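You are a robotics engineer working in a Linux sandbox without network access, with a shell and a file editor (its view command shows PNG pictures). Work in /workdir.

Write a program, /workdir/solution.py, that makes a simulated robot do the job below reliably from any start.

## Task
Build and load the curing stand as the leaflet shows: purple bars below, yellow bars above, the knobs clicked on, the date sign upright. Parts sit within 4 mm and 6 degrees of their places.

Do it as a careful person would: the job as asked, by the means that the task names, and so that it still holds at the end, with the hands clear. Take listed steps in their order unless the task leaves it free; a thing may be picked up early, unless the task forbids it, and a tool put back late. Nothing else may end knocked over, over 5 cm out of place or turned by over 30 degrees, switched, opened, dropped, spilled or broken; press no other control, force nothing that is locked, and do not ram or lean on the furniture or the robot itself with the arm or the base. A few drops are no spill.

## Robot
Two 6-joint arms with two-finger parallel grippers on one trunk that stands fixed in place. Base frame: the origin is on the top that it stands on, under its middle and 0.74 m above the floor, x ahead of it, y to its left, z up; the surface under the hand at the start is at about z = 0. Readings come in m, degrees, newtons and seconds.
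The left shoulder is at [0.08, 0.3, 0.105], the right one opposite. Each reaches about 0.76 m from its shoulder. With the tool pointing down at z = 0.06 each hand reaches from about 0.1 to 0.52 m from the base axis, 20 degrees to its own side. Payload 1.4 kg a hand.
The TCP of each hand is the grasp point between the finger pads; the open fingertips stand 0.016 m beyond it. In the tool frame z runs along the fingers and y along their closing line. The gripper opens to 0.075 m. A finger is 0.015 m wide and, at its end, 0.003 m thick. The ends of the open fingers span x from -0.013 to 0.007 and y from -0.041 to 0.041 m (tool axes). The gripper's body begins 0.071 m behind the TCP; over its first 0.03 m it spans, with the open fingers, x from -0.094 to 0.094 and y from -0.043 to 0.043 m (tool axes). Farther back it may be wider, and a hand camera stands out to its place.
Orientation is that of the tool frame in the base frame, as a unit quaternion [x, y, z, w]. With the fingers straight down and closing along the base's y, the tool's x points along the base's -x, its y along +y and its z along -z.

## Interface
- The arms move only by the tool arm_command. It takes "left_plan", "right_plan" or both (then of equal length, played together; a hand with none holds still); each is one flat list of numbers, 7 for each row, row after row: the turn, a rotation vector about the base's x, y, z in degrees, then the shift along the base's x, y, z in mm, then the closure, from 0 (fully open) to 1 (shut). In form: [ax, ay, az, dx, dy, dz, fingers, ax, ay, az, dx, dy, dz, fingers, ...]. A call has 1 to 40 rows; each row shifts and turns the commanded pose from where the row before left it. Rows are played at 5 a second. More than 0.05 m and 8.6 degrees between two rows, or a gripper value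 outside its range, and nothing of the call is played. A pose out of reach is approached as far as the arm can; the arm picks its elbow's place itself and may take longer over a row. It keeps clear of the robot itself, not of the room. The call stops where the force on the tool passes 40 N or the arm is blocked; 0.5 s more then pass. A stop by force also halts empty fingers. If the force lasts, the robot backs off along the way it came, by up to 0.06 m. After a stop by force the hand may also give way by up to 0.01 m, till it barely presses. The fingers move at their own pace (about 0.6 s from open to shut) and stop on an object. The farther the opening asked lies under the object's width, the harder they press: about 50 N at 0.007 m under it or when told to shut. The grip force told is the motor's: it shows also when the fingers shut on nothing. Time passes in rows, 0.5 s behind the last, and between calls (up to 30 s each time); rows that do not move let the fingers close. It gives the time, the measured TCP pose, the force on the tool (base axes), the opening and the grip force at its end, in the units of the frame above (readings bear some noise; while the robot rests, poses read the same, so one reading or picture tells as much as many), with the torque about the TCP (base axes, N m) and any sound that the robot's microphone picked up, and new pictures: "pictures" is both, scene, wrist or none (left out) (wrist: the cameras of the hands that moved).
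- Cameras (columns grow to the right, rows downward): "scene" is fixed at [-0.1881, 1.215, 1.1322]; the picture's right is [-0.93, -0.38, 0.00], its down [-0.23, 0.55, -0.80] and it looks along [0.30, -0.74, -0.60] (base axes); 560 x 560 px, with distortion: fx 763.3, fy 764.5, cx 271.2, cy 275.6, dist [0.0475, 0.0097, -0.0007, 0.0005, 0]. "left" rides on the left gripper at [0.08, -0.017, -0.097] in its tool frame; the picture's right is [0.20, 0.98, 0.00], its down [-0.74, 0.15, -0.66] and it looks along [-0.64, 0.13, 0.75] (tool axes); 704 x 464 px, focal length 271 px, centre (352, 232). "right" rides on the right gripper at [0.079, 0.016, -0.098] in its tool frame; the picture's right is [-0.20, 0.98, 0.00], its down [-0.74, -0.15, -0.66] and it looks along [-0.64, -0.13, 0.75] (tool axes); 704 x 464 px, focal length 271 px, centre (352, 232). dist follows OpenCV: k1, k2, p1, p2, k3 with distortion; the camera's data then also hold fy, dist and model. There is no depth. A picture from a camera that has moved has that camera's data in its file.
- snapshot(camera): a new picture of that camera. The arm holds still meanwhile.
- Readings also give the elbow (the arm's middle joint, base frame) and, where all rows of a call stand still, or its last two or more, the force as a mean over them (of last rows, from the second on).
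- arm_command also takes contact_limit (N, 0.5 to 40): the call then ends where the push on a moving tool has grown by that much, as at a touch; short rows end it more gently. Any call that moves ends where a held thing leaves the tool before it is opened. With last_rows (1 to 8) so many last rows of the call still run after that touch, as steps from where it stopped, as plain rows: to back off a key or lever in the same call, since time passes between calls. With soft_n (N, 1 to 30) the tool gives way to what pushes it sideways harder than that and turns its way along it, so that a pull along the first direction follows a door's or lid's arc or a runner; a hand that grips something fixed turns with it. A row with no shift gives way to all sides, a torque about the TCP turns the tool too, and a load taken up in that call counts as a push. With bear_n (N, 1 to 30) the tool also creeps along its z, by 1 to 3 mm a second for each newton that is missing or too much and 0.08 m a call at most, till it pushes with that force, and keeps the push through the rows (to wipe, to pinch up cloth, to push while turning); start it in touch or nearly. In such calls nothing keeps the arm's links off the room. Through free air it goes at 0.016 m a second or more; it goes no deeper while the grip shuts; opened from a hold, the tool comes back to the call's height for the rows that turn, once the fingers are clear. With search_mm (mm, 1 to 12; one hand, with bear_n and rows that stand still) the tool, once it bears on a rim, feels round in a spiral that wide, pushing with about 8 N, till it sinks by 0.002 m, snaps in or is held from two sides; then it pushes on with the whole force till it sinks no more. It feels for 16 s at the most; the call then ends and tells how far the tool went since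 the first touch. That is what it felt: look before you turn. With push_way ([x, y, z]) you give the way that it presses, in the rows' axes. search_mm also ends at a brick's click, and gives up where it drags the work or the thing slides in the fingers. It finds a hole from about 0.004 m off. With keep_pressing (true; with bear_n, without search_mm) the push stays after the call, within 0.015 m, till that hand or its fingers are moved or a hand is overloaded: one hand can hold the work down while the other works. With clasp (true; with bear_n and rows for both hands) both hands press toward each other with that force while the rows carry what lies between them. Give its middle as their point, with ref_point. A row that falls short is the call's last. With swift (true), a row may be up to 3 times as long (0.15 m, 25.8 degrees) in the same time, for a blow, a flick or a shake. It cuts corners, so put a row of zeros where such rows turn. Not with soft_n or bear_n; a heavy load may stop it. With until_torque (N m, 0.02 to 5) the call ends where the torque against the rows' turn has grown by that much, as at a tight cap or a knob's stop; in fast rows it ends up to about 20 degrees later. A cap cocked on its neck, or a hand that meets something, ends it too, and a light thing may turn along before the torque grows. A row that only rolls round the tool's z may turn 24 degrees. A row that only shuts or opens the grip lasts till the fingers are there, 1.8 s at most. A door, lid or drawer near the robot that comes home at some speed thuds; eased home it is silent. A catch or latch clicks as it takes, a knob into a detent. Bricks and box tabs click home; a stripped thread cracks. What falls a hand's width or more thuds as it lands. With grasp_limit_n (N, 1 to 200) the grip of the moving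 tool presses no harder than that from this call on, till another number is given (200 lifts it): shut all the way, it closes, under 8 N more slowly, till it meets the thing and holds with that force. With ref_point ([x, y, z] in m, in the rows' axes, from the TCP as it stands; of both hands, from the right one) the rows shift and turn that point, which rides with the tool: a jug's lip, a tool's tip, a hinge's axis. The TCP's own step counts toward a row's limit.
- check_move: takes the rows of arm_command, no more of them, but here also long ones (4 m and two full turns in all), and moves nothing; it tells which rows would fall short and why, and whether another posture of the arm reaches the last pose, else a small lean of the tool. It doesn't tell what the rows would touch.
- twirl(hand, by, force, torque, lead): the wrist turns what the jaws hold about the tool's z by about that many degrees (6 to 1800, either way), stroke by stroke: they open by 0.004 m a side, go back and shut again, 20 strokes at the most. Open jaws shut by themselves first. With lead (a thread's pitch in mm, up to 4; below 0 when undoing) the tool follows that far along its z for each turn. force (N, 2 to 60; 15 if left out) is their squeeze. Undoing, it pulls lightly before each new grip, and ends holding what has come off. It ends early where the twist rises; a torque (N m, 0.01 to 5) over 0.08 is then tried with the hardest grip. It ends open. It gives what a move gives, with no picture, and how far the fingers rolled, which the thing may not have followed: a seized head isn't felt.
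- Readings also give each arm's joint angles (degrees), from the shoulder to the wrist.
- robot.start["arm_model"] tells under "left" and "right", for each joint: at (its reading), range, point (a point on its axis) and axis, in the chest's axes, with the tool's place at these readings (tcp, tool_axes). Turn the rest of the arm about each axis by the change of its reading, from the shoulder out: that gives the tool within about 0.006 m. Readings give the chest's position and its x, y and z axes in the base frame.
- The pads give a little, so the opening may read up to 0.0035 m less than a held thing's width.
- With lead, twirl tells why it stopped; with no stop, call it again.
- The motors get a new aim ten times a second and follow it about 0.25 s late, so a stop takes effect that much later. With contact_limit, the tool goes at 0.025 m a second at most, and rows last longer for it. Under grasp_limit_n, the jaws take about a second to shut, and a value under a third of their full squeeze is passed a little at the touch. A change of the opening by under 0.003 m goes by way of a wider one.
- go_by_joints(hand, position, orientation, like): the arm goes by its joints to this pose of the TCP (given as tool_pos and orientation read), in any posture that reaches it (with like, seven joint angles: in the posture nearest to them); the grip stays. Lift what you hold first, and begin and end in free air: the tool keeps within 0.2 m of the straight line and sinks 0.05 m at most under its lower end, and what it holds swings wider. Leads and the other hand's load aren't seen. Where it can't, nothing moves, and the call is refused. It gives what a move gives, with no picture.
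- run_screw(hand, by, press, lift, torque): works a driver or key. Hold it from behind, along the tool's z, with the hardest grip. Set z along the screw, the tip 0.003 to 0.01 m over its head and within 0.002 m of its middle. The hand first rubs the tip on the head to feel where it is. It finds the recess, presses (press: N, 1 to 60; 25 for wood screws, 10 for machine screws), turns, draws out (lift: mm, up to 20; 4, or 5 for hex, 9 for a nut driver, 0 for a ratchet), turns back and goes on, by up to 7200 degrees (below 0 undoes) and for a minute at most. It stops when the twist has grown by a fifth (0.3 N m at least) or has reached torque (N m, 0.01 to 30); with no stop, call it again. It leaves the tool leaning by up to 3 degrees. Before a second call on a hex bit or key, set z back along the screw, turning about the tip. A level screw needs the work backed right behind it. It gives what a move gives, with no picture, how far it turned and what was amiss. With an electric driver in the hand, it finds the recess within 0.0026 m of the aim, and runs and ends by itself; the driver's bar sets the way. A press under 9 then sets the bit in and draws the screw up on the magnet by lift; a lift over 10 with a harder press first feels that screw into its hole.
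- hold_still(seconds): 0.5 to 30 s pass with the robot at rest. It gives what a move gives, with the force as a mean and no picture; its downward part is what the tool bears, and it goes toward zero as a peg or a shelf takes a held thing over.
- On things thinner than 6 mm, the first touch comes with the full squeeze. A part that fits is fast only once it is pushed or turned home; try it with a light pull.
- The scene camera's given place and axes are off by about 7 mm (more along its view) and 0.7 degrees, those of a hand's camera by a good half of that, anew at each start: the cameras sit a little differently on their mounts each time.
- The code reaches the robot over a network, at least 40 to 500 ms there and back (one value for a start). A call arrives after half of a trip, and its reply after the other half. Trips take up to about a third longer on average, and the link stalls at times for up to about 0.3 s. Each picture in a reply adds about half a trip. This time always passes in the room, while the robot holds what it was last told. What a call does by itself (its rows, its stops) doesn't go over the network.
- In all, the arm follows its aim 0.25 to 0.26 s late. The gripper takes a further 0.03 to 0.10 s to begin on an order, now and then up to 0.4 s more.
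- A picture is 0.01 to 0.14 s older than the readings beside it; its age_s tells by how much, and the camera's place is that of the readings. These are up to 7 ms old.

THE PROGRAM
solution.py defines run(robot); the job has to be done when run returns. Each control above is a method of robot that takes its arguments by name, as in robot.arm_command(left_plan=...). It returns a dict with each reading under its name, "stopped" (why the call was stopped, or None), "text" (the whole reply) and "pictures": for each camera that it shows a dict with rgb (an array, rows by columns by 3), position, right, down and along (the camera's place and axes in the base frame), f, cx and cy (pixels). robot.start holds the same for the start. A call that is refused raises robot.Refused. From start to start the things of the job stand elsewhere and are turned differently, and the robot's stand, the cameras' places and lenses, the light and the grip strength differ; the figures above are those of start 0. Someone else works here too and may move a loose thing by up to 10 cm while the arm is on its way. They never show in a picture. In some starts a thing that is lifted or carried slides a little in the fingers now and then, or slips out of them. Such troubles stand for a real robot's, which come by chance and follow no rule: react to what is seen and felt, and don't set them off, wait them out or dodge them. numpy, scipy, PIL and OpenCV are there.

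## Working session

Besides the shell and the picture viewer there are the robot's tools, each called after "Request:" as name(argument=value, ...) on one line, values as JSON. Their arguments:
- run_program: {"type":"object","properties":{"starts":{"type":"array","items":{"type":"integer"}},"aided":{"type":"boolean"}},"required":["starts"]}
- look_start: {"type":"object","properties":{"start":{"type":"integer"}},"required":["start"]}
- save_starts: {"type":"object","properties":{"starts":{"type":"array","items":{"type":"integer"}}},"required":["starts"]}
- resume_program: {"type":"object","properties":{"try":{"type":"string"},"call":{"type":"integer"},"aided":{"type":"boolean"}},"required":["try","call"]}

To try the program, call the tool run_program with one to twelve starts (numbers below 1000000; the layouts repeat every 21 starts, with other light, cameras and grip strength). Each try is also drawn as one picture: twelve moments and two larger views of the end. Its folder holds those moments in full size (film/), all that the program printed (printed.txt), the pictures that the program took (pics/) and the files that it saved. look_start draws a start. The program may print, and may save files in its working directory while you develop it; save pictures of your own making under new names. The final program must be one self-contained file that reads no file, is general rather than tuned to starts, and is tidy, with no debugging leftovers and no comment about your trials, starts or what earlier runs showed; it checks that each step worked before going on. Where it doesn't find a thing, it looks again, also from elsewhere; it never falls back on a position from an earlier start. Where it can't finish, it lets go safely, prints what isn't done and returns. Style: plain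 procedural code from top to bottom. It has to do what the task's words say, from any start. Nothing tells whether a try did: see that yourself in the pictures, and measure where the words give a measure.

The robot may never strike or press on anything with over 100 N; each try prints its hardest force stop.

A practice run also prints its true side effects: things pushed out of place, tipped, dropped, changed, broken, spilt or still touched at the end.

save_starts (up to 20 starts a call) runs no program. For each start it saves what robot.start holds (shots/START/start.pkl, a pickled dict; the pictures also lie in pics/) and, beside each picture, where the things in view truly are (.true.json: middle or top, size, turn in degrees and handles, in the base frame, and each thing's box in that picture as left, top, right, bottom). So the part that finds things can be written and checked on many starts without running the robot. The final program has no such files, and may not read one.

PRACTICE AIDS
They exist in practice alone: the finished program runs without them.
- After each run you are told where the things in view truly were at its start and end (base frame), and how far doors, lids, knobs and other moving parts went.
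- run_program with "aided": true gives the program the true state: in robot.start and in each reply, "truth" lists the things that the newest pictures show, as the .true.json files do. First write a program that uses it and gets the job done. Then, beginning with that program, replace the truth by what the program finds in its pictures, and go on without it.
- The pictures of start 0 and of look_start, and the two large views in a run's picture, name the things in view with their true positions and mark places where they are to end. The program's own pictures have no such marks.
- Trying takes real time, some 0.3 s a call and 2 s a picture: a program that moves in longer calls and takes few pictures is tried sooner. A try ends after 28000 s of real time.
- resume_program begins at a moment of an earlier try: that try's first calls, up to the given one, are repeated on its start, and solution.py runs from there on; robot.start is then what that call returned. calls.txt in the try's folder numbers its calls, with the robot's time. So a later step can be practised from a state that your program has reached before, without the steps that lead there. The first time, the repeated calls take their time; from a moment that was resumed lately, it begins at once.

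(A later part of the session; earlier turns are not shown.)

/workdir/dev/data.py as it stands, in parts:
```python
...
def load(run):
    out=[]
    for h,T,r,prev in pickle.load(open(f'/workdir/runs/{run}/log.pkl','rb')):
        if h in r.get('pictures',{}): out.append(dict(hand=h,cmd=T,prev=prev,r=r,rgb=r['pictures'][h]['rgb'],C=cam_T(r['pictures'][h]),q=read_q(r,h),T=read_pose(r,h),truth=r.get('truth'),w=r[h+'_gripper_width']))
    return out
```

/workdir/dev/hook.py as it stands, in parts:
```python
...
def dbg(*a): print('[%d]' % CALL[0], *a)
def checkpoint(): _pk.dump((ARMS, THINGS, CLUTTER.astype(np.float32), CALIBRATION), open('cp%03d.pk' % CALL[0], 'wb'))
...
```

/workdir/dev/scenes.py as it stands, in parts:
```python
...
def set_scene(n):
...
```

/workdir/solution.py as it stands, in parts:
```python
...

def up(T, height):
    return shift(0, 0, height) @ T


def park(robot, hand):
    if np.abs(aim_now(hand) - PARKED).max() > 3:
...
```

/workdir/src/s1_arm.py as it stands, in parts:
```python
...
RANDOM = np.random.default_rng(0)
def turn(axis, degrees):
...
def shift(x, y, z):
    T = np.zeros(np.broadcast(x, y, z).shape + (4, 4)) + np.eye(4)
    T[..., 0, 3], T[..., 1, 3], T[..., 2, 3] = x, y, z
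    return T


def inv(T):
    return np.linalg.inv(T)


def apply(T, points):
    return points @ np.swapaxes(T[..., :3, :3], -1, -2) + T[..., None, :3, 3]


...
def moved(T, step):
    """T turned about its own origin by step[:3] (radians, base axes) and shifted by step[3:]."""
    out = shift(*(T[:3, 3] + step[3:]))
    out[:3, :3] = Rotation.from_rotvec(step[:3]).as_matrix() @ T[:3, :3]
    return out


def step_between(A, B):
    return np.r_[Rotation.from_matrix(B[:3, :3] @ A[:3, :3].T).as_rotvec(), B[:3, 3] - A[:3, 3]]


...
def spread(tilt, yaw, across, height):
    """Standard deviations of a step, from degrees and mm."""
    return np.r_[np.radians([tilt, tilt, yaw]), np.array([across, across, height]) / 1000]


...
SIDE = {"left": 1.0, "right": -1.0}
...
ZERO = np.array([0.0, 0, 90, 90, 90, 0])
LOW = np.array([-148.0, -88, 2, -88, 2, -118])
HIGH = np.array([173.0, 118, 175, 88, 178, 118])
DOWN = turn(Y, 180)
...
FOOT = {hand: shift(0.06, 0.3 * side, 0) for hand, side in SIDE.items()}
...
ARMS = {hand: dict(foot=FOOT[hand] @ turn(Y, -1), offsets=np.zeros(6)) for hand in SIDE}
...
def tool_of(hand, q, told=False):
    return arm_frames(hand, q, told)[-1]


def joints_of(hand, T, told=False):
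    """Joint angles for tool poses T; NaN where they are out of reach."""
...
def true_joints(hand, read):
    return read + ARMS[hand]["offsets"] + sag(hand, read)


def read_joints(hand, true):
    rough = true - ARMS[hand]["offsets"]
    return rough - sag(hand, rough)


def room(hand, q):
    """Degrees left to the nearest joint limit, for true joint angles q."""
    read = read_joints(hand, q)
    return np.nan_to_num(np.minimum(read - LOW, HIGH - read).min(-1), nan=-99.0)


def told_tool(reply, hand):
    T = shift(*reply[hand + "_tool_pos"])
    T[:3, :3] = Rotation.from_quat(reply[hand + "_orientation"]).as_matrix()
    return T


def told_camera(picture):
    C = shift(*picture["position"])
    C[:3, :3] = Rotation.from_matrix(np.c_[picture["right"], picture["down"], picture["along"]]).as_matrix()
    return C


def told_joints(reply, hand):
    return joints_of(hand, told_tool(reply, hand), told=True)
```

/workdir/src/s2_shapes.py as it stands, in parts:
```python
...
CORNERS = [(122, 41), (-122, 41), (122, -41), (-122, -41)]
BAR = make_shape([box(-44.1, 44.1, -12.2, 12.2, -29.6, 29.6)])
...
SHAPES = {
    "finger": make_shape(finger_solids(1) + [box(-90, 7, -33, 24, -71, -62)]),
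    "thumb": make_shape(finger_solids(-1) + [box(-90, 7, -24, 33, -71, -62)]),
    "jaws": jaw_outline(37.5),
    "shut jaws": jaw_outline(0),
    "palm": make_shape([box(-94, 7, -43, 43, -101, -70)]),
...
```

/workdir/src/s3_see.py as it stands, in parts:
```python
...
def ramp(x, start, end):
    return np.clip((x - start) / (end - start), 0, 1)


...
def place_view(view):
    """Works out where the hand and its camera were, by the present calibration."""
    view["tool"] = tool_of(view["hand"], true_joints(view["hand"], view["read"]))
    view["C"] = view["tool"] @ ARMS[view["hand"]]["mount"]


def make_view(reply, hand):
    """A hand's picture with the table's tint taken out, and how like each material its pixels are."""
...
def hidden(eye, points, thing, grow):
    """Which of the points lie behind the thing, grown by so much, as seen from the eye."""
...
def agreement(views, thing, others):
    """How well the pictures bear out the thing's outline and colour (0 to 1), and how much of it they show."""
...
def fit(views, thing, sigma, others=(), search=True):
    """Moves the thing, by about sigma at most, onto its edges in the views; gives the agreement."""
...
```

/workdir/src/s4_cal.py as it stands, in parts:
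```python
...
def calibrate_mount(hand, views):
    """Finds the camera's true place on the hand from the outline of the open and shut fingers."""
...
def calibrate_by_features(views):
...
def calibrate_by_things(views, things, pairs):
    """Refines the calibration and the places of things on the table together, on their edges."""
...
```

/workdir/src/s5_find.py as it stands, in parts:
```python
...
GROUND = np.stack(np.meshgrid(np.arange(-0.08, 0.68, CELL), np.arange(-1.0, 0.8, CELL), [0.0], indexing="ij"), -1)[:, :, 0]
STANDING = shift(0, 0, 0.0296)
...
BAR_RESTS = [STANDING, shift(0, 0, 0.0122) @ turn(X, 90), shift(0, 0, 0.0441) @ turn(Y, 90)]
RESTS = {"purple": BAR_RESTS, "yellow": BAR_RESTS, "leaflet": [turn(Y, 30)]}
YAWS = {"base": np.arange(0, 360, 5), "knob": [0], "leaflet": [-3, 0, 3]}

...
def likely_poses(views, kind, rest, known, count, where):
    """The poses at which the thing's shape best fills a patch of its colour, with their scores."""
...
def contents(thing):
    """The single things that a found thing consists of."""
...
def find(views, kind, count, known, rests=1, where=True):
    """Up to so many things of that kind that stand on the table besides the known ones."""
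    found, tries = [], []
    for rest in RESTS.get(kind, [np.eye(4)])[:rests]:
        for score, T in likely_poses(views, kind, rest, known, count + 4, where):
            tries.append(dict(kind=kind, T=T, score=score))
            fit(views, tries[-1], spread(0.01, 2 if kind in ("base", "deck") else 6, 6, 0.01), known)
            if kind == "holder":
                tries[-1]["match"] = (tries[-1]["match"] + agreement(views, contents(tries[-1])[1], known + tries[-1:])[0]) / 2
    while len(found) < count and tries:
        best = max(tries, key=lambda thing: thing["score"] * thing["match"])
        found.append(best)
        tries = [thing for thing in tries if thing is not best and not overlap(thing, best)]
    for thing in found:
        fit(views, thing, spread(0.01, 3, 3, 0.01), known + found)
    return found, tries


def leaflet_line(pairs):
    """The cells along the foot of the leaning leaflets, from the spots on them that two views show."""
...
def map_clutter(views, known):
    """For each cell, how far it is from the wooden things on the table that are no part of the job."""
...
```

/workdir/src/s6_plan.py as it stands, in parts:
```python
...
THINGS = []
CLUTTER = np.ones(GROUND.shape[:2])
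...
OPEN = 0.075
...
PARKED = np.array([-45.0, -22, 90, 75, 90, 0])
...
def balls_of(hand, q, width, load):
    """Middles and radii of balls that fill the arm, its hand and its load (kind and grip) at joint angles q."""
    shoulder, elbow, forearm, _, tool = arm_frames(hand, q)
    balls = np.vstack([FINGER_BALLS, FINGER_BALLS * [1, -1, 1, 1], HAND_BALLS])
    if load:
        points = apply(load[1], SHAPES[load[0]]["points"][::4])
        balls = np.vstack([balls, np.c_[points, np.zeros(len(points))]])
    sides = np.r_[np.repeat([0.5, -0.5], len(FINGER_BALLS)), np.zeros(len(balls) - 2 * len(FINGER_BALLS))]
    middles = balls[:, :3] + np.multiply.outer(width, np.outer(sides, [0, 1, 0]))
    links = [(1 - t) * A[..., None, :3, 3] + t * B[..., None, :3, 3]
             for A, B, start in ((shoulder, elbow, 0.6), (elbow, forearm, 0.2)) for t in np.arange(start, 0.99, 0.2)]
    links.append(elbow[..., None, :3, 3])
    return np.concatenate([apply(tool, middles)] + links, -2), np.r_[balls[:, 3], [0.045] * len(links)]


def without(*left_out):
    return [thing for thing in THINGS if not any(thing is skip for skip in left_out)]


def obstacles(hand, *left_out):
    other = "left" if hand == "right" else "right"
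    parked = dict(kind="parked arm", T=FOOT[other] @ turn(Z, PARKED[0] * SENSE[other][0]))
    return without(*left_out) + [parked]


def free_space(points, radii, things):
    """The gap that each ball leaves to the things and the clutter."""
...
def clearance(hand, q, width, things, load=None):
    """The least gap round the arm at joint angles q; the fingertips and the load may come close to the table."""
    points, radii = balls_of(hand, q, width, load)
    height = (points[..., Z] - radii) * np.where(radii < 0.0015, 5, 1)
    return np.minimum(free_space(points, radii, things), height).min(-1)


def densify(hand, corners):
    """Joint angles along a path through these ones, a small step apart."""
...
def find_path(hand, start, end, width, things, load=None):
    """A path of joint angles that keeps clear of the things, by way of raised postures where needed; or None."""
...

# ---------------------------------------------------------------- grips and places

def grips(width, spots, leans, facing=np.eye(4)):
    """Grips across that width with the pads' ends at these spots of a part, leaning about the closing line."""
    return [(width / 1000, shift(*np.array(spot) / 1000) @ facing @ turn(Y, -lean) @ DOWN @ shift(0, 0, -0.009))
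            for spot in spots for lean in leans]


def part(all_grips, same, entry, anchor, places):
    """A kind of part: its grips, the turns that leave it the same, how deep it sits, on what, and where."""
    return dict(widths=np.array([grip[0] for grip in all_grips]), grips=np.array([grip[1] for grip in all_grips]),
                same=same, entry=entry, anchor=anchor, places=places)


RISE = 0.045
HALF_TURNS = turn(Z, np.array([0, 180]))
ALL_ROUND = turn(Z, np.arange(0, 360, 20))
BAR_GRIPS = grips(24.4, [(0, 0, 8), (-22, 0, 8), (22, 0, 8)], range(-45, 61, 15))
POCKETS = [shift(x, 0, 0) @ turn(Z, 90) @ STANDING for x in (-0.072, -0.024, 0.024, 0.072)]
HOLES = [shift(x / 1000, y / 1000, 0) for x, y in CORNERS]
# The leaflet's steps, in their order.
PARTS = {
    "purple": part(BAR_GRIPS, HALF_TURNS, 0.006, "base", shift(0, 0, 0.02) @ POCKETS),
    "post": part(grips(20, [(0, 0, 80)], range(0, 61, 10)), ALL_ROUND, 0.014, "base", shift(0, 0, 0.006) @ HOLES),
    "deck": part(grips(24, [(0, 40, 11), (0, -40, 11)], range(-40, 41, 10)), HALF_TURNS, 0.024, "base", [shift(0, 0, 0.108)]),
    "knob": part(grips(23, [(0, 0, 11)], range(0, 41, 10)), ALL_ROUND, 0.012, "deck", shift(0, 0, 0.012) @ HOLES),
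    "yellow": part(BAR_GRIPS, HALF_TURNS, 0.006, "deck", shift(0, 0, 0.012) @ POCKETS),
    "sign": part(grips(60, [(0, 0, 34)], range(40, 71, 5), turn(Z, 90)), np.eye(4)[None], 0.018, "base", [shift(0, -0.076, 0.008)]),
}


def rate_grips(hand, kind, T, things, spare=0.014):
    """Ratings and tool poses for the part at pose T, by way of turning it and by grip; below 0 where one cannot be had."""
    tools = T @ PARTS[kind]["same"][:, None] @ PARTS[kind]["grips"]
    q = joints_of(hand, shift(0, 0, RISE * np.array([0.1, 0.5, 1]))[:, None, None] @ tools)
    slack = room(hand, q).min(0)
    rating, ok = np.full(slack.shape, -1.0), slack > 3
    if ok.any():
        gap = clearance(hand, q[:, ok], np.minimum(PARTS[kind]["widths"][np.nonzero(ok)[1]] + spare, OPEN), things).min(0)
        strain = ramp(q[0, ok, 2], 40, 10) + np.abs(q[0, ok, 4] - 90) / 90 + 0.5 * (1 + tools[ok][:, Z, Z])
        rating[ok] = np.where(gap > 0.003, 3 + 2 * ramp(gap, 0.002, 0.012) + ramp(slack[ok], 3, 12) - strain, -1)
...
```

View /workdir/tmp/m.png

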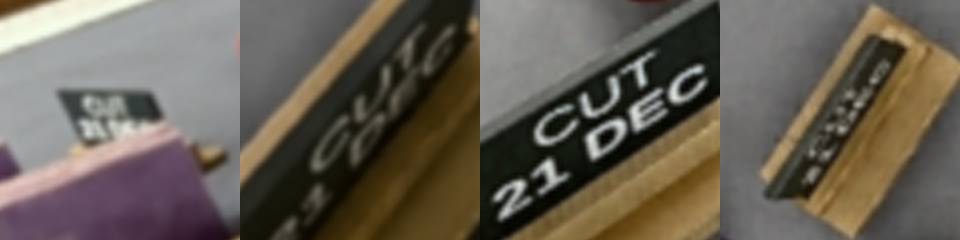

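```bash
cd /workdir; cp -r src tmp/src_v1; python - <<'E'
def sub(f,a,b,n=1):
    s=open(f).read(); assert s.count(a)>=1,(f,a); open(f,'w').write(s.replace(a,b) if n==0 else s.replace(a,b,n))
sub('src/s1_arm.py','LOW = np.array([-148.0, -88, 2, -88, 2, -118])','LOW = np.array([-148.0, -88, 28, -88, 2, -118])')
sub('src/s1_arm.py','''def inv(T):''','''def up(T, height):
    return shift(0, 0, height) @ T


def inv(T):''')
open('src/s3_see.py','a').write('''

def refit(views, thing, sigma, others):
    """A fitted copy of the thing; a far-off pose is taken only where it matches clearly better than a close one."""
    close, far = dict(thing), dict(thing)
    return far if fit(views, far, 3 * sigma, others) > fit(views, close, sigma, others) + 0.08 else close
''')
sub('src/s5_find.py','''RESTS = {"purple": BAR_RESTS, "yellow": BAR_RESTS, "leaflet": [turn(Y, 30)]}
YAWS = {"base": np.arange(0, 360, 5), "knob": [0], "leaflet": [-3, 0, 3]}''','''RESTS = {"purple": BAR_RESTS, "yellow": BAR_RESTS, "leaflet": [turn(Y, 30)],
         "post": [shift(0, 0, 0.006), shift(-0.063, 0, 0.01) @ turn(Y, 90)]}
YAWS = {"base": np.arange(0, 360, 5), "post": np.arange(0, 360, 6), "knob": [0], "leaflet": [-3, 0, 3]}''')
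sub('src/s5_find.py','    return found, tries\n','    return found\n')
s=open('src/s6_plan.py').read()
s=s[:s.index('# ---------------------------------------------------------------- grips and places')]+'''# ---------------------------------------------------------------- grips and places

def grips(width, spots, leans, facing=np.eye(4)):
    """Grips across that width with the pads' ends at these spots of a part, leaning about the closing line."""
    return [(width / 1000, shift(*np.array(spot) / 1000) @ facing @ turn(Y, -lean) @ DOWN @ shift(0, 0, -0.009))
            for spot in spots for lean in leans]


def part(all_grips, same, entry, anchor, places, release=np.eye(4)):
    """A kind of part: its grips, the turns that leave it the same, how deep it sits, on what, where, and how it is let go."""
    return dict(widths=np.array([grip[0] for grip in all_grips]), grips=np.array([grip[1] for grip in all_grips]),
                same=same, entry=entry, anchor=anchor, places=places, release=release)


RISE = 0.045
HALF_TURNS = turn(Z, np.array([0, 180]))
ALL_ROUND = turn(Z, np.arange(0, 360, 20))
BAR_TURNS = np.vstack([HALF_TURNS, HALF_TURNS @ turn(X, 180)])
BAR_GRIPS = (grips(24.4, [(0, 0, 8), (-22, 0, 8), (22, 0, 8)], range(-45, 61, 15))
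             + grips(59.2, [(0, 0, 0), (-18, 0, 0), (18, 0, 0)], range(-60, 61, 15), turn(X, 90)))
POCKETS = [shift(x, 0, 0) @ turn(Z, 90) @ STANDING for x in (-0.072, -0.024, 0.024, 0.072)]
HOLES = [shift(x / 1000, y / 1000, 0) for x, y in CORNERS]
# The leaflet's steps, in their order. The sign goes in aslant, so that the hand stays clear of the deck above it.
PARTS = {
    "purple": part(BAR_GRIPS, BAR_TURNS, 0.006, "base", shift(0, 0, 0.02) @ POCKETS),
    "post": part(grips(20, [(0, 0, 80)], range(-20, 91, 10)), ALL_ROUND, 0.014, "base", shift(0, 0, 0.006) @ HOLES),
    "deck": part(grips(24, [(0, 40, 11), (0, -40, 11)], range(-40, 41, 10)), HALF_TURNS, 0.024, "base", [shift(0, 0, 0.108)]),
    "knob": part(grips(23, [(0, 0, 12)], range(-20, 61, 10)), ALL_ROUND, 0.012, "deck", shift(0, 0, 0.012) @ HOLES),
    "yellow": part(BAR_GRIPS, BAR_TURNS, 0.006, "deck", shift(0, 0, 0.012) @ POCKETS),
    "sign": part(grips(4, [(0, 0, 40)], range(-40, 41, 10)), HALF_TURNS, 0.018, "base", [shift(0, -0.076, 0.008)],
                 shift(0, 0.0007, 0.01) @ turn(X, 11)),
}


def rate_grips(hand, kind, T, things, spare=0.014):
    """Ratings and tool poses for the part at pose T, by way of turning it and by grip; below 0 where one cannot be had."""
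    tools = T @ PARTS[kind]["same"][:, None] @ PARTS[kind]["grips"]
    q = joints_of(hand, up(tools, RISE * np.array([0.1, 0.5, 1])[:, None, None]))
    slack = room(hand, q).min(0)
    rating, ok = np.full(slack.shape, -1.0), (slack > 3) & (tools[..., Z, Z] < -0.3)
    if ok.any():
        gap = clearance(hand, q[:, ok], np.minimum(PARTS[kind]["widths"][np.nonzero(ok)[1]] + spare, OPEN), things).min(0)
        strain = ramp(q[0, ok, 2], 65, 35) + np.abs(q[0, ok, 4] - 90) / 90 + 0.5 * (1 + tools[ok][:, Z, Z])
        eyes, mouth = (up(tools[ok], 0.02) @ ARMS[hand]["mount"])[:, :3, 3], up(T, PARTS[kind]["entry"] + 0.004)[:3, 3]
        blind = np.any([hidden(mouth, eyes, thing, 0.002) for thing in things], axis=0)
        rating[ok] = np.where(gap > 0.003, 4 + 2 * ramp(gap, 0.002, 0.012) + ramp(slack[ok], 3, 12) - strain - 0.7 * blind, -1)
    return rating, tools


def best_ways(hand, options):
    """For each grip, the best rating and its tool pose among these ratings and tool poses."""
    ratings, tools = (np.vstack(column) for column in zip(*options))
    return dict(hand=hand, ratings=ratings.max(0), tools=tools[ratings.argmax(0), np.arange(ratings.shape[1])])


def rate_picks(hand, thing):
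    """The best way to take the thing with each grip. The shutting jaws may also turn a bar into line."""
    options = [rate_grips(hand, thing["kind"], thing["T"], obstacles(hand, thing))]
    for twist in (-15, 15, -25, 25, -35, 35) if thing["kind"] in ("purple", "yellow") and abs(thing["T"][Z, Z]) > 0.9 else ():
        T = moved(thing["T"], np.r_[0, 0, np.radians(twist), 0, 0, 0])
        if free_space(apply(T, BAR["points"]), 0, obstacles(hand, thing)).min() > 0.004:
            rating, tools = rate_grips(hand, thing["kind"], T, obstacles(hand), OPEN)
            options.append((rating * (0.7 - abs(twist) / 150), tools))
    return dict(best_ways(hand, options), thing=thing)


def rate_puts(hand, thing, T, place=None):
    return dict(best_ways(hand, [rate_grips(hand, thing["kind"], T, obstacles(hand, thing))]), thing=thing, place=place)


def the(kind):
    return next(thing for thing in THINGS if thing["kind"] == kind)


def place_pose(kind, place):
    return the(PARTS[kind]["anchor"])["T"] @ PARTS[kind]["places"][place]


def free_places(kind):
    return sorted(set(range(len(PARTS[kind]["places"]))) - {thing.get("place") for thing in THINGS if thing["kind"] == kind})


def best_move(picks, puts, chance=0.0):
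    """The best pair of a pick and a put with the same hand and grip; chance shuffles the ratings."""
    best = dict(rating=0)
    for pick in picks:
        for put in puts:
            both = pick["ratings"] + put["ratings"] + RANDOM.uniform(0, chance, len(put["ratings"]))
            rating = both * (np.minimum(pick["ratings"], put["ratings"]) > 0) * (pick["hand"] == put["hand"])
            k = rating.argmax()
            if rating[k] > best["rating"]:
                best = dict(rating=rating[k], hand=pick["hand"], thing=pick["thing"], place=put["place"],
                            grip=k, take=pick["tools"][k], put=put["tools"][k])
    return best


def plan_relay(picks, puts, chance):
    """A move to a free spot on the table, if possible one from where the next move reaches a place."""
    best, thing = dict(rating=0), picks[0]["thing"]
    rests = RESTS.get(thing["kind"], [np.eye(4)])[thing["kind"] in ("post", "sign"):]
    for attempt in range(1500):
        if not rests or (attempt > 300 and best["rating"] > 20):
            break
        spot = shift(*RANDOM.uniform([0.08, -0.55], [0.52, 0.55]), 0) @ turn(Z, RANDOM.uniform(0, 360)) @ rests[attempt % len(rests)]
        if free_space(apply(spot, SHAPES[thing["kind"]]["points"][::3]), 0, without(thing)).min() > 0.018:
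            ways = [rate_puts(hand, thing, spot) for hand in SIDE]
            move = best_move(picks, ways, chance)
            if move["rating"] > 0:
                move["rating"] = move["rating"] / 2 + 2 * best_move(ways, puts)["rating"]
                best = max(best, move, key=lambda option: option["rating"])
    return best


def plan_move(kind, chance):
    """The next move for a part of that kind: to a free place if one grip can do that, else to a better spot."""
    loose = [thing for thing in THINGS if thing["kind"] == kind and "place" not in thing]
    if not loose:
        raise RuntimeError(f"no loose {kind} part is in sight")
    picks = [[rate_picks(hand, thing) for hand in SIDE] for thing in loose]
    puts = [rate_puts(hand, loose[0], place_pose(kind, place) @ PARTS[kind]["release"], place) for hand in SIDE for place in free_places(kind)]
    move = best_move(sum(picks, []), puts, chance)
    if move["rating"] == 0:
        move = plan_relay(max(picks, key=lambda pair: max(pick["ratings"].max() for pick in pair)), puts, chance)
    if move["rating"] == 0:
        raise RuntimeError(f"no hand can move the {kind} part")
    return move
'''
open('src/s6_plan.py','w').write(s)
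E
cat > src/s7_move.py <<'E'
from s6_plan import *


# ---------------------------------------------------------------- moving

STIFFNESS = np.radians([80, 80, 80, 10, 10, 10])  # N m for each degree between a joint and its aim
# Friction holds each joint short of its aim; a dying wobble of the aim lets the joints settle on it.
SWAY = np.array([1, -1, 1, 1, 1, 1])
WOBBLE = np.outer([0.9, -0.9, 0.9, -0.9, 0.8, -0.8, 0.7, -0.7, 0.6, -0.6, 0.5, -0.5, 0.4, -0.4, 0.3, -0.3, 0], SWAY)


def note(reply):
    for hand, arm in ARMS.items():
        arm.update(read=told_joints(reply, hand), width=reply[hand + "_gripper_width"])
        arm["heard"] = arm.get("heard", "") + str(reply.get("heard") or "")
    return reply


def take_stock(reply, hand):
    """Takes the hand's pose in this reply for its commanded pose."""
    note(reply)
    ARMS[hand].update(command=told_tool(reply, hand), aim=told_joints(reply, hand), droop=np.zeros(6))


def joints_now(hand):
    return true_joints(hand, ARMS[hand]["read"])


def tool_now(hand):
    return tool_of(hand, joints_now(hand))


def send(robot, hand, aims, opening=None, picture=False):
    """Plays a row for each of these joint readings, with the jaws told to take that opening."""
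    arm, aims, rows = ARMS[hand], np.array(aims), []
    if np.isnan(aims).any():
        raise RuntimeError("a pose is out of reach")
    arm.update(aim=aims[-1], opening=arm["opening"] if opening is None else opening)
    stretch = np.minimum(7.2 * np.exp((34.6 - aims[:, 2]) / 9), 10)  # a nearly straight arm falls short
    for pose in tool_of(hand, aims + np.outer(stretch, [0, 0.55, -1, 0.55, 0, 0]), told=True):
        step = step_between(arm["command"], pose)
        count = 1 + int(max(np.linalg.norm(step[:3]) / np.radians(8), np.linalg.norm(step[3:]) / 0.045))
        rows += [[*np.degrees(step[:3] / count), *(1000 * step[3:] / count), 1 - arm["opening"] / OPEN]] * count
        arm["command"] = pose
    for first in range(0, len(rows), 40):
        plan = {hand + "_plan": np.ravel(rows[first:first + 40]).tolist()}
        reply = note(robot.arm_command(**plan, pictures="wrist" if picture else "none"))
        if reply["stopped"]:
            take_stock(reply, hand)
            raise RuntimeError(f"the {hand} arm was stopped: {reply['stopped']}")
    return reply


def paced(hand, path, speed=1.0):
    """Aims along a path of true joint angles, slow at both ends."""
    if np.isnan(path).any():
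        raise RuntimeError("a pose is out of reach")
    path = np.vstack([ARMS[hand]["aim"], read_joints(hand, path[1:])])
    tools = tool_of(hand, path, told=True)
    steps = np.array([step_between(A, B) for A, B in zip(tools, tools[1:])])
    cost = np.maximum(np.linalg.norm(steps[:, :3], axis=1) / np.radians(5), np.linalg.norm(steps[:, 3:], axis=1) / 0.028)
    along = np.r_[0, np.cumsum(cost + 1e-6)] / speed
    marks = along[-1] * (1 - np.cos(np.linspace(0, np.pi, int(1.55 * along[-1]) + 3)[1:])) / 2
    return np.array([np.interp(marks, along, column) for column in path.T]).T


def slide(robot, hand, goal):
    """Moves the tool slowly and straight to the goal."""
    start = tool_now(hand)
    step = step_between(start, goal)
    line = joints_of(hand, np.array([moved(start, share * step) for share in np.linspace(0, 1, 6)]))
    send(robot, hand, paced(hand, line + ARMS[hand]["droop"], 0.4))


def travel(robot, hand, goal, opening=None, load=None):
    """Takes the arm, and the load in its hand, round the things to these true joint angles."""
    if np.isnan(goal).any():
        raise RuntimeError("a pose is out of reach")
    path = find_path(hand, joints_now(hand), goal, max(ARMS[hand]["width"], opening or 0), obstacles(hand, load), load)
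    if path is None:
        raise RuntimeError(f"the {hand} arm finds no way")
    ARMS[hand]["droop"] = np.zeros(6)
    send(robot, hand, paced(hand, path), opening)


def settle(robot, hand, goal, within=0.0009):
    """Brings the tool onto a goal that is close by, and learns how far the arm droops there."""
    arm, wanted = ARMS[hand], read_joints(hand, joints_of(hand, goal))
    for _ in range(4):
        send(robot, hand, wanted + arm["droop"] + WOBBLE)
        miss = step_between(tool_now(hand), goal)
        if np.linalg.norm(miss[3:]) < within:
            break
        arm["droop"] = np.clip(arm["droop"] + 0.65 * np.clip(wanted - arm["read"], -1.5, 1.5), -3, 3)
    dbg('  settle', _, miss[3:] * 1e3, np.degrees(miss[:3]), 'droop', arm['droop'], 'q', arm['read'].round())


def ease(robot, hand, goal, pace=0.002, circle=0.0, force=0.0):
    """Goes straight to the goal, wobbling and circling, and there pushes down with that force; gives the height left."""
    start = tool_now(hand)
    step = step_between(start, goal)
    count = 3 + int(np.linalg.norm(step[3:]) / pace)
    rows = np.arange(1, count + 8)
    poses = [moved(start, min(k / count, 1) * step + size * np.r_[0, 0, 5 * np.sin(0.6 * k), np.cos(k), np.sin(k), 0])
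             for k, size in zip(rows, circle * ramp(rows, 0, 3) * ramp(rows, count + 4, count))]
    q = joints_of(hand, np.array(poses))
    sink = (goal[Z, 3] - tool_of(hand, q[-1] + 0.01 * np.eye(6))[:, Z, 3]) / np.radians(0.01)
    aims = read_joints(hand, q) + ARMS[hand]["droop"] + np.outer(ramp(rows, count - 1, count + 5), force * sink / STIFFNESS)
    reply = send(robot, hand, aims + np.outer(0.6 * (-1) ** rows * (rows < rows[-1]), SWAY))
    dbg('  ease', force, circle * 1e3, step_between(goal, tool_now(hand))[3:] * 1e3, np.degrees(step_between(goal, tool_now(hand))[:3]), 'F', np.array(reply[hand + '_ft_force']), reply.get('heard', ''))
    return tool_now(hand)[Z, 3] - goal[Z, 3]


def relax(robot, hand):
    """Takes the push off by aiming at where the arm is."""
    aim, read = ARMS[hand]["aim"], ARMS[hand]["read"]
    send(robot, hand, np.linspace(aim, read, 3 + int(np.abs(aim - read).max() / 3))[1:])


def set_jaws(robot, hand, opening):
    send(robot, hand, [ARMS[hand]["aim"]] * 3, opening)


def look(robot, hand):
    return make_view(send(robot, hand, [ARMS[hand]["aim"]], picture=True), hand)


def park(robot, hand):
    if np.abs(ARMS[hand]["aim"] - PARKED).max() > 3:
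        travel(robot, hand, true_joints(hand, PARKED))
E
python - <<'E'
def sub(f,a,b,n=1):
    s=open(f).read(); assert s.count(a)>=1,(f,a); open(f,'w').write(s.replace(a,b) if n==0 else s.replace(a,b,n))
sub('/workdir/src/s6_plan.py','its hand and its load (kind and grip) at','its hand and its load at')
sub('/workdir/src/s6_plan.py','apply(load[1], SHAPES[load[0]]["points"][::4])','apply(load["grip"], SHAPES[load["kind"]]["points"][::4])')
E
cat > src/s8_survey.py <<'E'
from s7_move import *


# ---------------------------------------------------------------- the survey

# Joint readings from which a hand camera overlooks its side of the table, and the jaws' opening for each.
SURVEY = [([-19, -26, 81, 80, 120, -73], OPEN), ([-27, -7, 105, 74, 132, -101], 0), ([-98, -20, 86, 73, 84, 97], 0),
          ([-88, -13, 110, 77, 56, 104], 0), ([-18, -10, 97, 77, 55, 104], 0), ([12, -2, 100, 78, 57, 94], 0),
          ([45, -15, 97, 76, 90, 0], OPEN), ([55, -12, 100, 76, 118, -95], 0)]
LAID_OUT = {"purple": 4, "base": 1, "deck": 1, "full rack": 1, "yellow": 4, "knob": 4, "holder": 1}
WANTED = {"base": 1, "deck": 1, "purple": 4, "yellow": 4, "knob": 4, "holder": 1, "sign": 1, "post": 4, "rack": 1}
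SURE = 0.62  # the least agreement with which a thing counts as found


def swing_to(robot, hand, read, opening=None):
    """Moves high over the table, straight to these joint readings."""
    send(robot, hand, paced(hand, densify(hand, [joints_now(hand), true_joints(hand, np.array(read, float))])), opening)


def raise_hands(robot):
    """Draws both hands straight up from between the things and parks them."""
    for hand, arm in ARMS.items():
        take_stock(robot.start, hand)
        arm.update(opening=OPEN, load=None, mount=inv(arm["command"]) @ told_camera(robot.start["pictures"][hand]))
    for hand, arm in ARMS.items():
        start = arm["command"]
        x, y, _ = start[:3, 3] - FOOT[hand][:3, 3]
        outward = turn(Z, np.degrees(np.arctan2(y, x)))
        poses = [shift(*start[:2, 3], z) @ outward @ turn(Y, -lean) @ inv(outward) @ DOWN for z, lean in ((0.15, 6), (0.18, 13), (0.21, 20))]
        send(robot, hand, paced(hand, true_joints(hand, joints_of(hand, np.array([start] + poses), told=True)), 0.6))
        swing_to(robot, hand, PARKED)


def survey(robot):
    """Looks over the table with both hands, calibrates the arms on the pictures and finds all things."""
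    views = []
    for hand in SIDE:
        for read, opening in SURVEY:
            swing_to(robot, hand, read, opening)
            views.append(look(robot, hand))
        swing_to(robot, hand, PARKED, OPEN)
        calibrate_mount(hand, views)
    for view in views:
        place_view(view)
    pairs = calibrate_by_features(views)
    known = find(views, "leaflet", 2, [], where=leaflet_line(pairs))
    marks = []
    for kind, count in LAID_OUT.items():
        marks += [thing for thing in find(views, kind, count, known + marks) if thing["match"] > 0.45]
        if kind in ("deck", "yellow"):
            calibrate_by_things(views, marks, pairs)
            for thing in marks:
                fit(views, thing, spread(0.01, 2, 4, 0.01), marks)
    calibrate_by_things(views, marks, pairs)
    known += [dict(kind="trunk", T=np.eye(4))] + [dict(kind="pedestal", T=arm["foot"]) for arm in ARMS.values()]
    dbg('survey', ' '.join('%s %.2f' % (t['kind'], agreement(views, t, marks)[0]) for t in marks))
    THINGS[:] = known + [single for thing in marks if agreement(views, thing, marks)[0] > SURE - 0.07 for single in contents(thing)]
    CLUTTER[:] = map_clutter(views, THINGS)


def missing(kind):
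    return WANTED[kind] - sum(thing["kind"] == kind for thing in THINGS)


def stand_parts():
    return [thing for thing in THINGS if thing["kind"] == "base" or "place" in thing]


def move_stand(change):
    for thing in stand_parts():
        thing["T"] = change @ thing["T"]


def find_stand(views):
    """Fits the stand with all that is built on it, and looks round for it if it has been moved."""
    base, others = the("base"), without(*stand_parts())
    riders = [(thing["kind"], inv(base["T"]) @ thing["T"]) for thing in stand_parts() if thing is not base]
    tries = [refit(views, dict(base, riders=riders), spread(0.01, 1, 3, 0.01), others)]
    if tries[0]["match"] < SURE:
        near = np.linalg.norm(GROUND - base["T"][:3, 3], axis=-1) < 0.16
        for _, T in likely_poses(views, "base", np.eye(4), others, 5, near):
            tries += [refit(views, dict(base, T=T @ half, riders=riders), spread(0.01, 2, 5, 0.01), others) for half in HALF_TURNS]
    best = max(tries, key=lambda thing: thing["match"])
    dbg('  stand', '%.2f %.2f' % (tries[0]['match'], best['match']), step_between(base['T'], best['T'])[3:] * 1e3)
    if best["match"] > 0.5:
        move_stand(best["T"] @ inv(base["T"]))


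def look_again(robot):
    """Looks over the table from other places, and finds again what is not where it was."""
    views = []
    for hand in SIDE:
        for read, _ in SURVEY:
            goal = true_joints(hand, read + RANDOM.uniform(-1, 1, 6) * [10, 4, 4, 5, 10, 10])
            if clearance(hand, goal, OPEN, obstacles(hand)) > 0.025:
                travel(robot, hand, goal, 0)
                views.append(look(robot, hand))
        park(robot, hand)
    if not missing("base"):
        find_stand(views)
    for thing in [thing for thing in without(*stand_parts()) if thing["kind"] in WANTED]:
        seen = refit(views, thing, spread(0.3, 2, 2, 0.3), without(thing))
        if seen["match"] < SURE - 0.07:
            dbg('  gone', thing['kind'], thing['T'][:3, 3] * 1e3, '%.2f %d' % (seen['match'], seen['shown']))
        thing.update(T=seen["T"], gone=seen["match"] < SURE - 0.07)
    THINGS[:] = [thing for thing in THINGS if not thing.pop("gone", False)]
    for kind in WANTED:
        for thing in find(views, kind, missing(kind), THINGS, rests=3) if missing(kind) > 0 else ():
            dbg('  found', kind, thing['T'][:3, 3] * 1e3, thing['T'][:3, 2], '%.2f %d' % (thing['match'], thing['shown']))
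            if thing["match"] > SURE:
                THINGS.extend(single for single in contents(thing) if missing(single["kind"]))
    CLUTTER[:] = map_clutter(views, THINGS)
E
cat > src/s9_work.py <<'E'
from s8_survey import *


# ---------------------------------------------------------------- taking and placing

CIRCLES = (0.002, 0.002, 0.003, 0.004, 0.003, 0.005)  # how widely each try feels round for the seat


def see_stand(view, kind):
    """Fits the part of the stand that the next parts go on, and moves all that is built along with it."""
    anchor = the(kind)
    posts = [thing for thing in stand_parts() if thing["kind"] == "post" and kind == "base"]
    riders = [("post", inv(anchor["T"]) @ post["T"]) for post in posts]
    seen = refit([view], dict(anchor, riders=riders), spread(0.08, 0.3, 1.5, 0.6), without(anchor, *posts))
    dbg('  stand', kind, '%.2f %d' % (seen['match'], seen['shown']), step_between(anchor['T'], seen['T'])[3:] * 1e3, np.degrees(step_between(anchor['T'], seen['T'])[:3]), 'doubt', seen['doubt'][3:] * 1e3)
    if seen["match"] > 0.5:
        move_stand(seen["T"] @ inv(anchor["T"]))
    elif seen["shown"] > 80:
        raise RuntimeError("the stand is not where it was")


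def holds(hand, width):
    return -0.0045 < ARMS[hand]["width"] - width < 0.002 and ARMS[hand]["width"] > 0.001


def see_load(view, thing):
    """Fits the held thing, which can only have slid or turned between the pads."""
    if not holds(view["hand"], thing["width"]):
        raise RuntimeError(f"the {thing['kind']} part has slipped")
    back = inv(view["tool"])
    others = [dict(other, T=back @ other["T"]) for other in without(thing)]
    sigma = np.r_[np.radians([0.4, 2.5, 0.4]), 0.0025, 0.0005, 0.0025]
    held = refit([dict(view, tool=np.eye(4), C=back @ view["C"])], dict(thing, T=thing["grip"]), sigma, others)
    dbg('  load', '%.2f %d' % (held['match'], held['shown']), step_between(thing['grip'], held['T'])[3:] * 1e3, np.degrees(step_between(thing['grip'], held['T'])[:3]), 'doubt', held['doubt'][3:] * 1e3)
    if held["match"] > 0.35:
        thing["grip"] = held["T"]
    thing["T"] = view["tool"] @ thing["grip"]


def widest_opening(hand, tool, width):
    q = joints_of(hand, up(tool, RISE * np.array([0.1, 0.5, 1])))
    openings = np.minimum(width + np.array([0.06, 0.04, 0.03, 0.02, 0.014]), OPEN)
    return openings[np.argmax([min(clearance(hand, q, opening, obstacles(hand)).min(), 0.007) for opening in openings])]


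def take(robot, move):
    """Looks at the thing from close by, grips it and lifts it. False if it has to be planned for anew."""
    hand, thing, tool = move["hand"], move["thing"], move["take"]
    kind = PARTS[thing["kind"]]
    width = kind["widths"][move["grip"]]
    travel(robot, hand, joints_of(hand, up(tool, RISE)), widest_opening(hand, tool, width))
    view = look(robot, hand)
    seen = refit([view], thing, spread(0.15, 2, 3, 0.4), without(thing))
    step = step_between(thing["T"], seen["T"])
    dbg('  target', 'open %.0f' % (ARMS[hand]['opening'] * 1e3), '%.2f %d' % (seen['match'], seen['shown']), step[3:] * 1e3, np.degrees(step[:3]), 'doubt', seen['doubt'][3:] * 1e3)
    dbg('  others', ' '.join('%s %.2f/%d' % (t['kind'], t['match'], t['shown']) for t in [refit([view], t, spread(0.15, 1, 2, 0.4), without(t)) for t in without(thing, *stand_parts()) if t['kind'] in WANTED and np.linalg.norm(t['T'][:2, 3] - thing['T'][:2, 3]) < 0.25] if t['shown'] > 10 and t['match'] < 0.6))
    if seen["match"] < 0.5:
        raise RuntimeError(f"the {thing['kind']} part is not where it was")
    tool, thing["T"] = seen["T"] @ inv(thing["T"]) @ tool, seen["T"]
    if np.linalg.norm(step[3:]) > 0.008 or np.linalg.norm(step[:3]) > np.radians(8):
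        return False
    slide(robot, hand, up(tool, 0.004))
    settle(robot, hand, tool, 0.0012)
    set_jaws(robot, hand, 0)
    dbg('  shut', ARMS[hand]['width'], step_between(tool, tool_now(hand))[3:] * 1e3)
    if not holds(hand, width):
        raise RuntimeError(f"the grip on the {thing['kind']} part has failed")
    grip = shift(*(inv(tool_now(hand)) @ tool)[:3, 3] * [1, 0, 1]) @ inv(kind["grips"][move["grip"]])
    thing.update(grip=grip, width=width, home=tool_now(hand) @ grip)
    ARMS[hand]["load"] = thing
    ease(robot, hand, up(tool, kind["entry"] + 0.008))
    slide(robot, hand, up(tool, RISE))
    return True


def line_up(robot, hand, anchor, seat):
    """Looks at the load and the stand, and gives the tool's pose at which the load is in its seat."""
    thing, view = ARMS[hand]["load"], look(robot, hand)
    see_load(view, thing)
    if anchor:
        see_stand(view, anchor)
    seat = the(anchor)["T"] @ seat if anchor else seat
    dbg('  miss', step_between(thing['T'], seat)[3:] * 1e3, np.degrees(step_between(thing['T'], seat)[:3]))
    return seat @ inv(thing["grip"])


def click_on(robot, hand, goal):
    """Presses the knob harder and harder until it is heard to snap."""
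    for force in (8, 14, 22):
        if "snap" not in ARMS[hand]["heard"]:
            ease(robot, hand, goal, force=force)
    return "snap" in ARMS[hand]["heard"]


def seat_load(robot, hand, seat, depth, anchor=None):
    """Carries the load over its seat (a pose on the anchor, or on the table), and feels it in by that depth."""
    thing = ARMS[hand]["load"]
    travel(robot, hand, joints_of(hand, up((the(anchor)["T"] @ seat if anchor else seat) @ inv(thing["grip"]), RISE)), load=thing)
    for circle in CIRCLES:
        goal = line_up(robot, hand, anchor, seat)
        slide(robot, hand, up(goal, depth + 0.008))
        settle(robot, hand, up(goal, depth + 0.005))
        goal = line_up(robot, hand, anchor, seat)
        if np.linalg.norm(step_between(tool_now(hand), goal)[3:5]) > 0.001:
            settle(robot, hand, up(goal, depth + 0.005))
        ARMS[hand]["heard"] = ""
        if ease(robot, hand, up(goal, max(depth - 0.0075, -0.001)), 0.00055, circle * (depth > 0)) < 0.0045:
            left = ease(robot, hand, goal, 0.0015, 0.001 * (depth > 0), 0 if thing["kind"] == "sign" else 3)
            if left < 0.006 and click_on(robot, hand, goal) if thing["kind"] == "knob" and anchor else left < 0.0035:
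                return
        relax(robot, hand)
        slide(robot, hand, up(goal, depth + 0.02))
    raise RuntimeError(f"the {thing['kind']} part does not go in")


def let_go(robot, hand):
    """Opens the jaws a little and draws the hand straight up."""
    arm = ARMS[hand]
    relax(robot, hand)
    if arm["load"]:
        arm["load"]["T"] = tool_now(hand) @ arm["load"]["grip"]
    arm.update(load=None, droop=np.zeros(6))
    set_jaws(robot, hand, min(arm["width"] + 0.015, OPEN))
    slide(robot, hand, up(tool_now(hand), RISE))


def check_place(robot, hand, thing):
    """Looks whether the thing that was let go sits in its place."""
    view = look(robot, hand)
    see_stand(view, "deck" if thing["kind"] == "deck" else PARTS[thing["kind"]]["anchor"])
    seen = refit([view], thing, spread(2, 1.5, 1.5, 1.5), without(thing))
    off = step_between(thing["T"], seen["T"])
    dbg('  check', '%.2f %d' % (seen['match'], seen['shown']), off[3:] * 1e3, np.degrees(off[:3]), 'doubt', seen['doubt'][3:] * 1e3)
    if thing["kind"] != "knob" and seen["shown"] > 15 and (seen["match"] < 0.4 or np.abs(off[3:]).max() > 0.0045 or np.abs(off[:3]).max() > np.radians(5)):
        del thing["place"]
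        thing["T"] = seen["T"]
        raise RuntimeError(f"the {thing['kind']} part is not in its place")


def carry_out(robot, move):
    """Takes one part and sets it in its place, or on a spot of the table."""
    hand, thing = move["hand"], move["thing"]
    kind = PARTS[thing["kind"]]
    park(robot, "left" if hand == "right" else "right")
    seat = move["put"] @ inv(kind["grips"][move["grip"]])
    if move["place"] is not None:
        seat = inv(the(kind["anchor"])["T"]) @ seat
    if thing["kind"] == "deck":  # once in the hand, it hides the posts
        travel(robot, hand, joints_of(hand, up(move["put"], RISE)))
        see_stand(look(robot, hand), "base")
    if not take(robot, move):
        return
    if move["place"] is None:
        seat_load(robot, hand, seat, 0)
        let_go(robot, hand)
        return
    seat_load(robot, hand, seat, kind["entry"] - kind["release"][Z, 3], kind["anchor"])
    let_go(robot, hand)
    thing.update(T=place_pose(thing["kind"], move["place"]), place=move["place"])
    check_place(robot, hand, thing)


def clear_hands(robot):
    """Puts back what a hand still holds, and parks both hands."""
    for hand, arm in ARMS.items():
        if arm["load"] and holds(hand, arm["load"]["width"]):
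            relax(robot, hand)
            slide(robot, hand, up(tool_now(hand), 0.025))
            seat_load(robot, hand, arm["load"]["home"], PARTS[arm["load"]["kind"]]["entry"] * (arm["load"]["kind"] in ("post", "sign")))
        if np.abs(arm["aim"] - PARKED).max() > 3:
            let_go(robot, hand)
            told = robot.hold_still(seconds=0.5)
            take_stock(robot.go_by_joints(hand=hand, position=told[hand + "_tool_pos"], orientation=told[hand + "_orientation"], like=told[hand + "_joint angles"]), hand)
            arm["command"] = told_tool(told, hand)
            park(robot, hand)


def go_on(robot):
    troubles, in_doubt = 0, any(map(missing, WANTED))
    for _ in range(60):
        kind = next((kind for kind in PARTS if free_places(kind)), None)
        if kind is None or troubles > 5:
            break
        checkpoint()
        try:
            if in_doubt:
                clear_hands(robot)
                look_again(robot)
                in_doubt = False
            move = plan_move(kind, min(troubles, 3))
            dbg(kind, move['hand'], 'grip', move['grip'], 'place', move['place'], '%.1f' % move['rating'], move['thing']['T'][:2, 3])
            carry_out(robot, move)
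            troubles = 0 if "place" in move["thing"] else troubles
        except RuntimeError as trouble:
            print("Trouble:", trouble)
            troubles, in_doubt = troubles + 1, True
    checkpoint()
    for hand in SIDE:
        park(robot, hand)
    print("Not done:", [kind for kind in PARTS if free_places(kind)])


def run(robot):
    raise_hands(robot)
    survey(robot)
    go_on(robot)
E
cd dev; cat > t_j.py <<'E'
from scenes import *
import time,sys
MOUNT=shift(0.08,0,-0.097)
for n in (SURV+[6,7,9,10]+list(range(12,20)))[int(sys.argv[1])::2]:
    set_scene(n); t0=time.time(); msg=[]
    for h in SIDE: ARMS[h].setdefault('mount',MOUNT)
    for kind in PARTS:
        sc=[]
        for _ in range(8):
            if not free_places(kind): break
            try: m=plan_move(kind,0)
            except RuntimeError as e:
                loose=[t for t in THINGS if t['kind']==kind and 'place' not in t]; p=free_places(kind)[0]
                if loose: sc.append('X%s'%loose[0]['T'][:2,3]); loose[0].update(T=place_pose(kind,p),place=p)
                else: THINGS.append(dict(kind=kind,T=place_pose(kind,p),place=p))
                continue
            if m['place'] is None: sc.append('relay%s%.0f'%(m['thing']['T'][:2,3],m['rating'])); m['thing']['T']=m['put']@inv(PARTS[kind]['grips'][m['grip']])
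            else:
                if m['rating']<11 or kind in('sign','deck'): sc.append('%s%d:%.1f'%(m['hand'][0],m['grip'],m['rating']))
                m['thing'].update(T=place_pose(kind,m['place']),place=m['place'])
        if sc: msg.append(kind+' '+' '.join(sc))
    print(n,the('base')['T'][:2,3],'%.0fs'%(time.time()-t0),'; '.join(msg),flush=True)
E
export OMP_NUM_THREADS=1 OPENBLAS_NUM_THREADS=1; (timeout 550 python t_j.py 0 > ../tmp/a0.txt 2>&1 &  timeout 550 python t_j.py 1 > ../tmp/a1.txt 2>&1; wait); cat ../tmp/a0.txt ../tmp/a1.txt
```

```text
006_start2 [0.32 0.18] 2s deck l16:13.2; sign l4:13.4
007_start22 [ 0.32 -0.12] 7s deck r2:13.4; knob relay[0.33 0.06]31; yellow r21:9.3; sign l5:13.3
007_start25 [0.32 0.2 ] 2s deck l11:12.9; sign l6:11.6
007_start29 [0.31 0.18] 2s deck l11:13.3; yellow l14:9.0; sign l5:13.3
6 [ 0.31 -0.13] 2s deck r6:13.6; yellow r17:10.4; sign l5:13.3
9 [ 0.33 -0.21] 10s deck r15:12.6; yellow X[ 0.62 -0.39]; sign X[0.48 0.02]
12 [ 0.3  -0.23] 1s deck r3:12.8; sign r4:11.3
14 [ 0.32 -0.  ] 2s deck r16:13.0; sign l4:13.4
16 [0.32 0.09] 2s deck l7:13.3; sign l4:13.4
18 [0.28 0.12] 2s deck l15:13.6; sign l4:13.4
007_start21 [ 0.25 -0.06] 2s purple r14:8.8; deck r1:13.1; sign X[0.49 0.24]
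007_start24 [0.18 0.03] 4s deck l14:13.7; yellow relay[ 0.59 -0.13]31; sign l6:12.8
007_start26 [ 0.31 -0.12] 10s purple l17:8.3; deck r2:13.5; yellow X[ 0.27 -0.54]; sign l5:13.1
007_start32 [0.23 0.33] 19s deck relay[0.4  0.31]7 relay[0.1  0.52]7 relay[0.44 0.27]7 relay[0.44 0.28]7 relay[0.43 0.28]7 relay[0.44 0.23]7 relay[0.39 0.3 ]7 relay[0.41 0.29]7; yellow l13:9.1 X[0.58 0.14]; sign X[0.28 0.71]
7 [ 0.33 -0.08] 2s deck r16:13.3; sign l5:13.3
10 [0.29 0.18] 2s deck l12:13.0; sign l4:13.5
13 [ 0.3  -0.03] 2s deck r6:13.6; sign X[0.4  0.18]
15 [ 0.29 -0.21] 1s deck r3:12.9; yellow r21:8.7; sign r6:11.6
17 [0.31 0.18] 2s deck l15:13.5; sign l4:13.4
19 [0.31 0.28] 21s purple l10:7.2; deck relay[0.45 0.32]7 relay[0.19 0.5 ]7 relay[0.45 0.28]7 relay[0.2 0.5]7 relay[0.18 0.5 ]7 relay[0.18 0.5 ]7 relay[0.17 0.49]7 relay[0.19 0.52]7; sign l6:13.6
```

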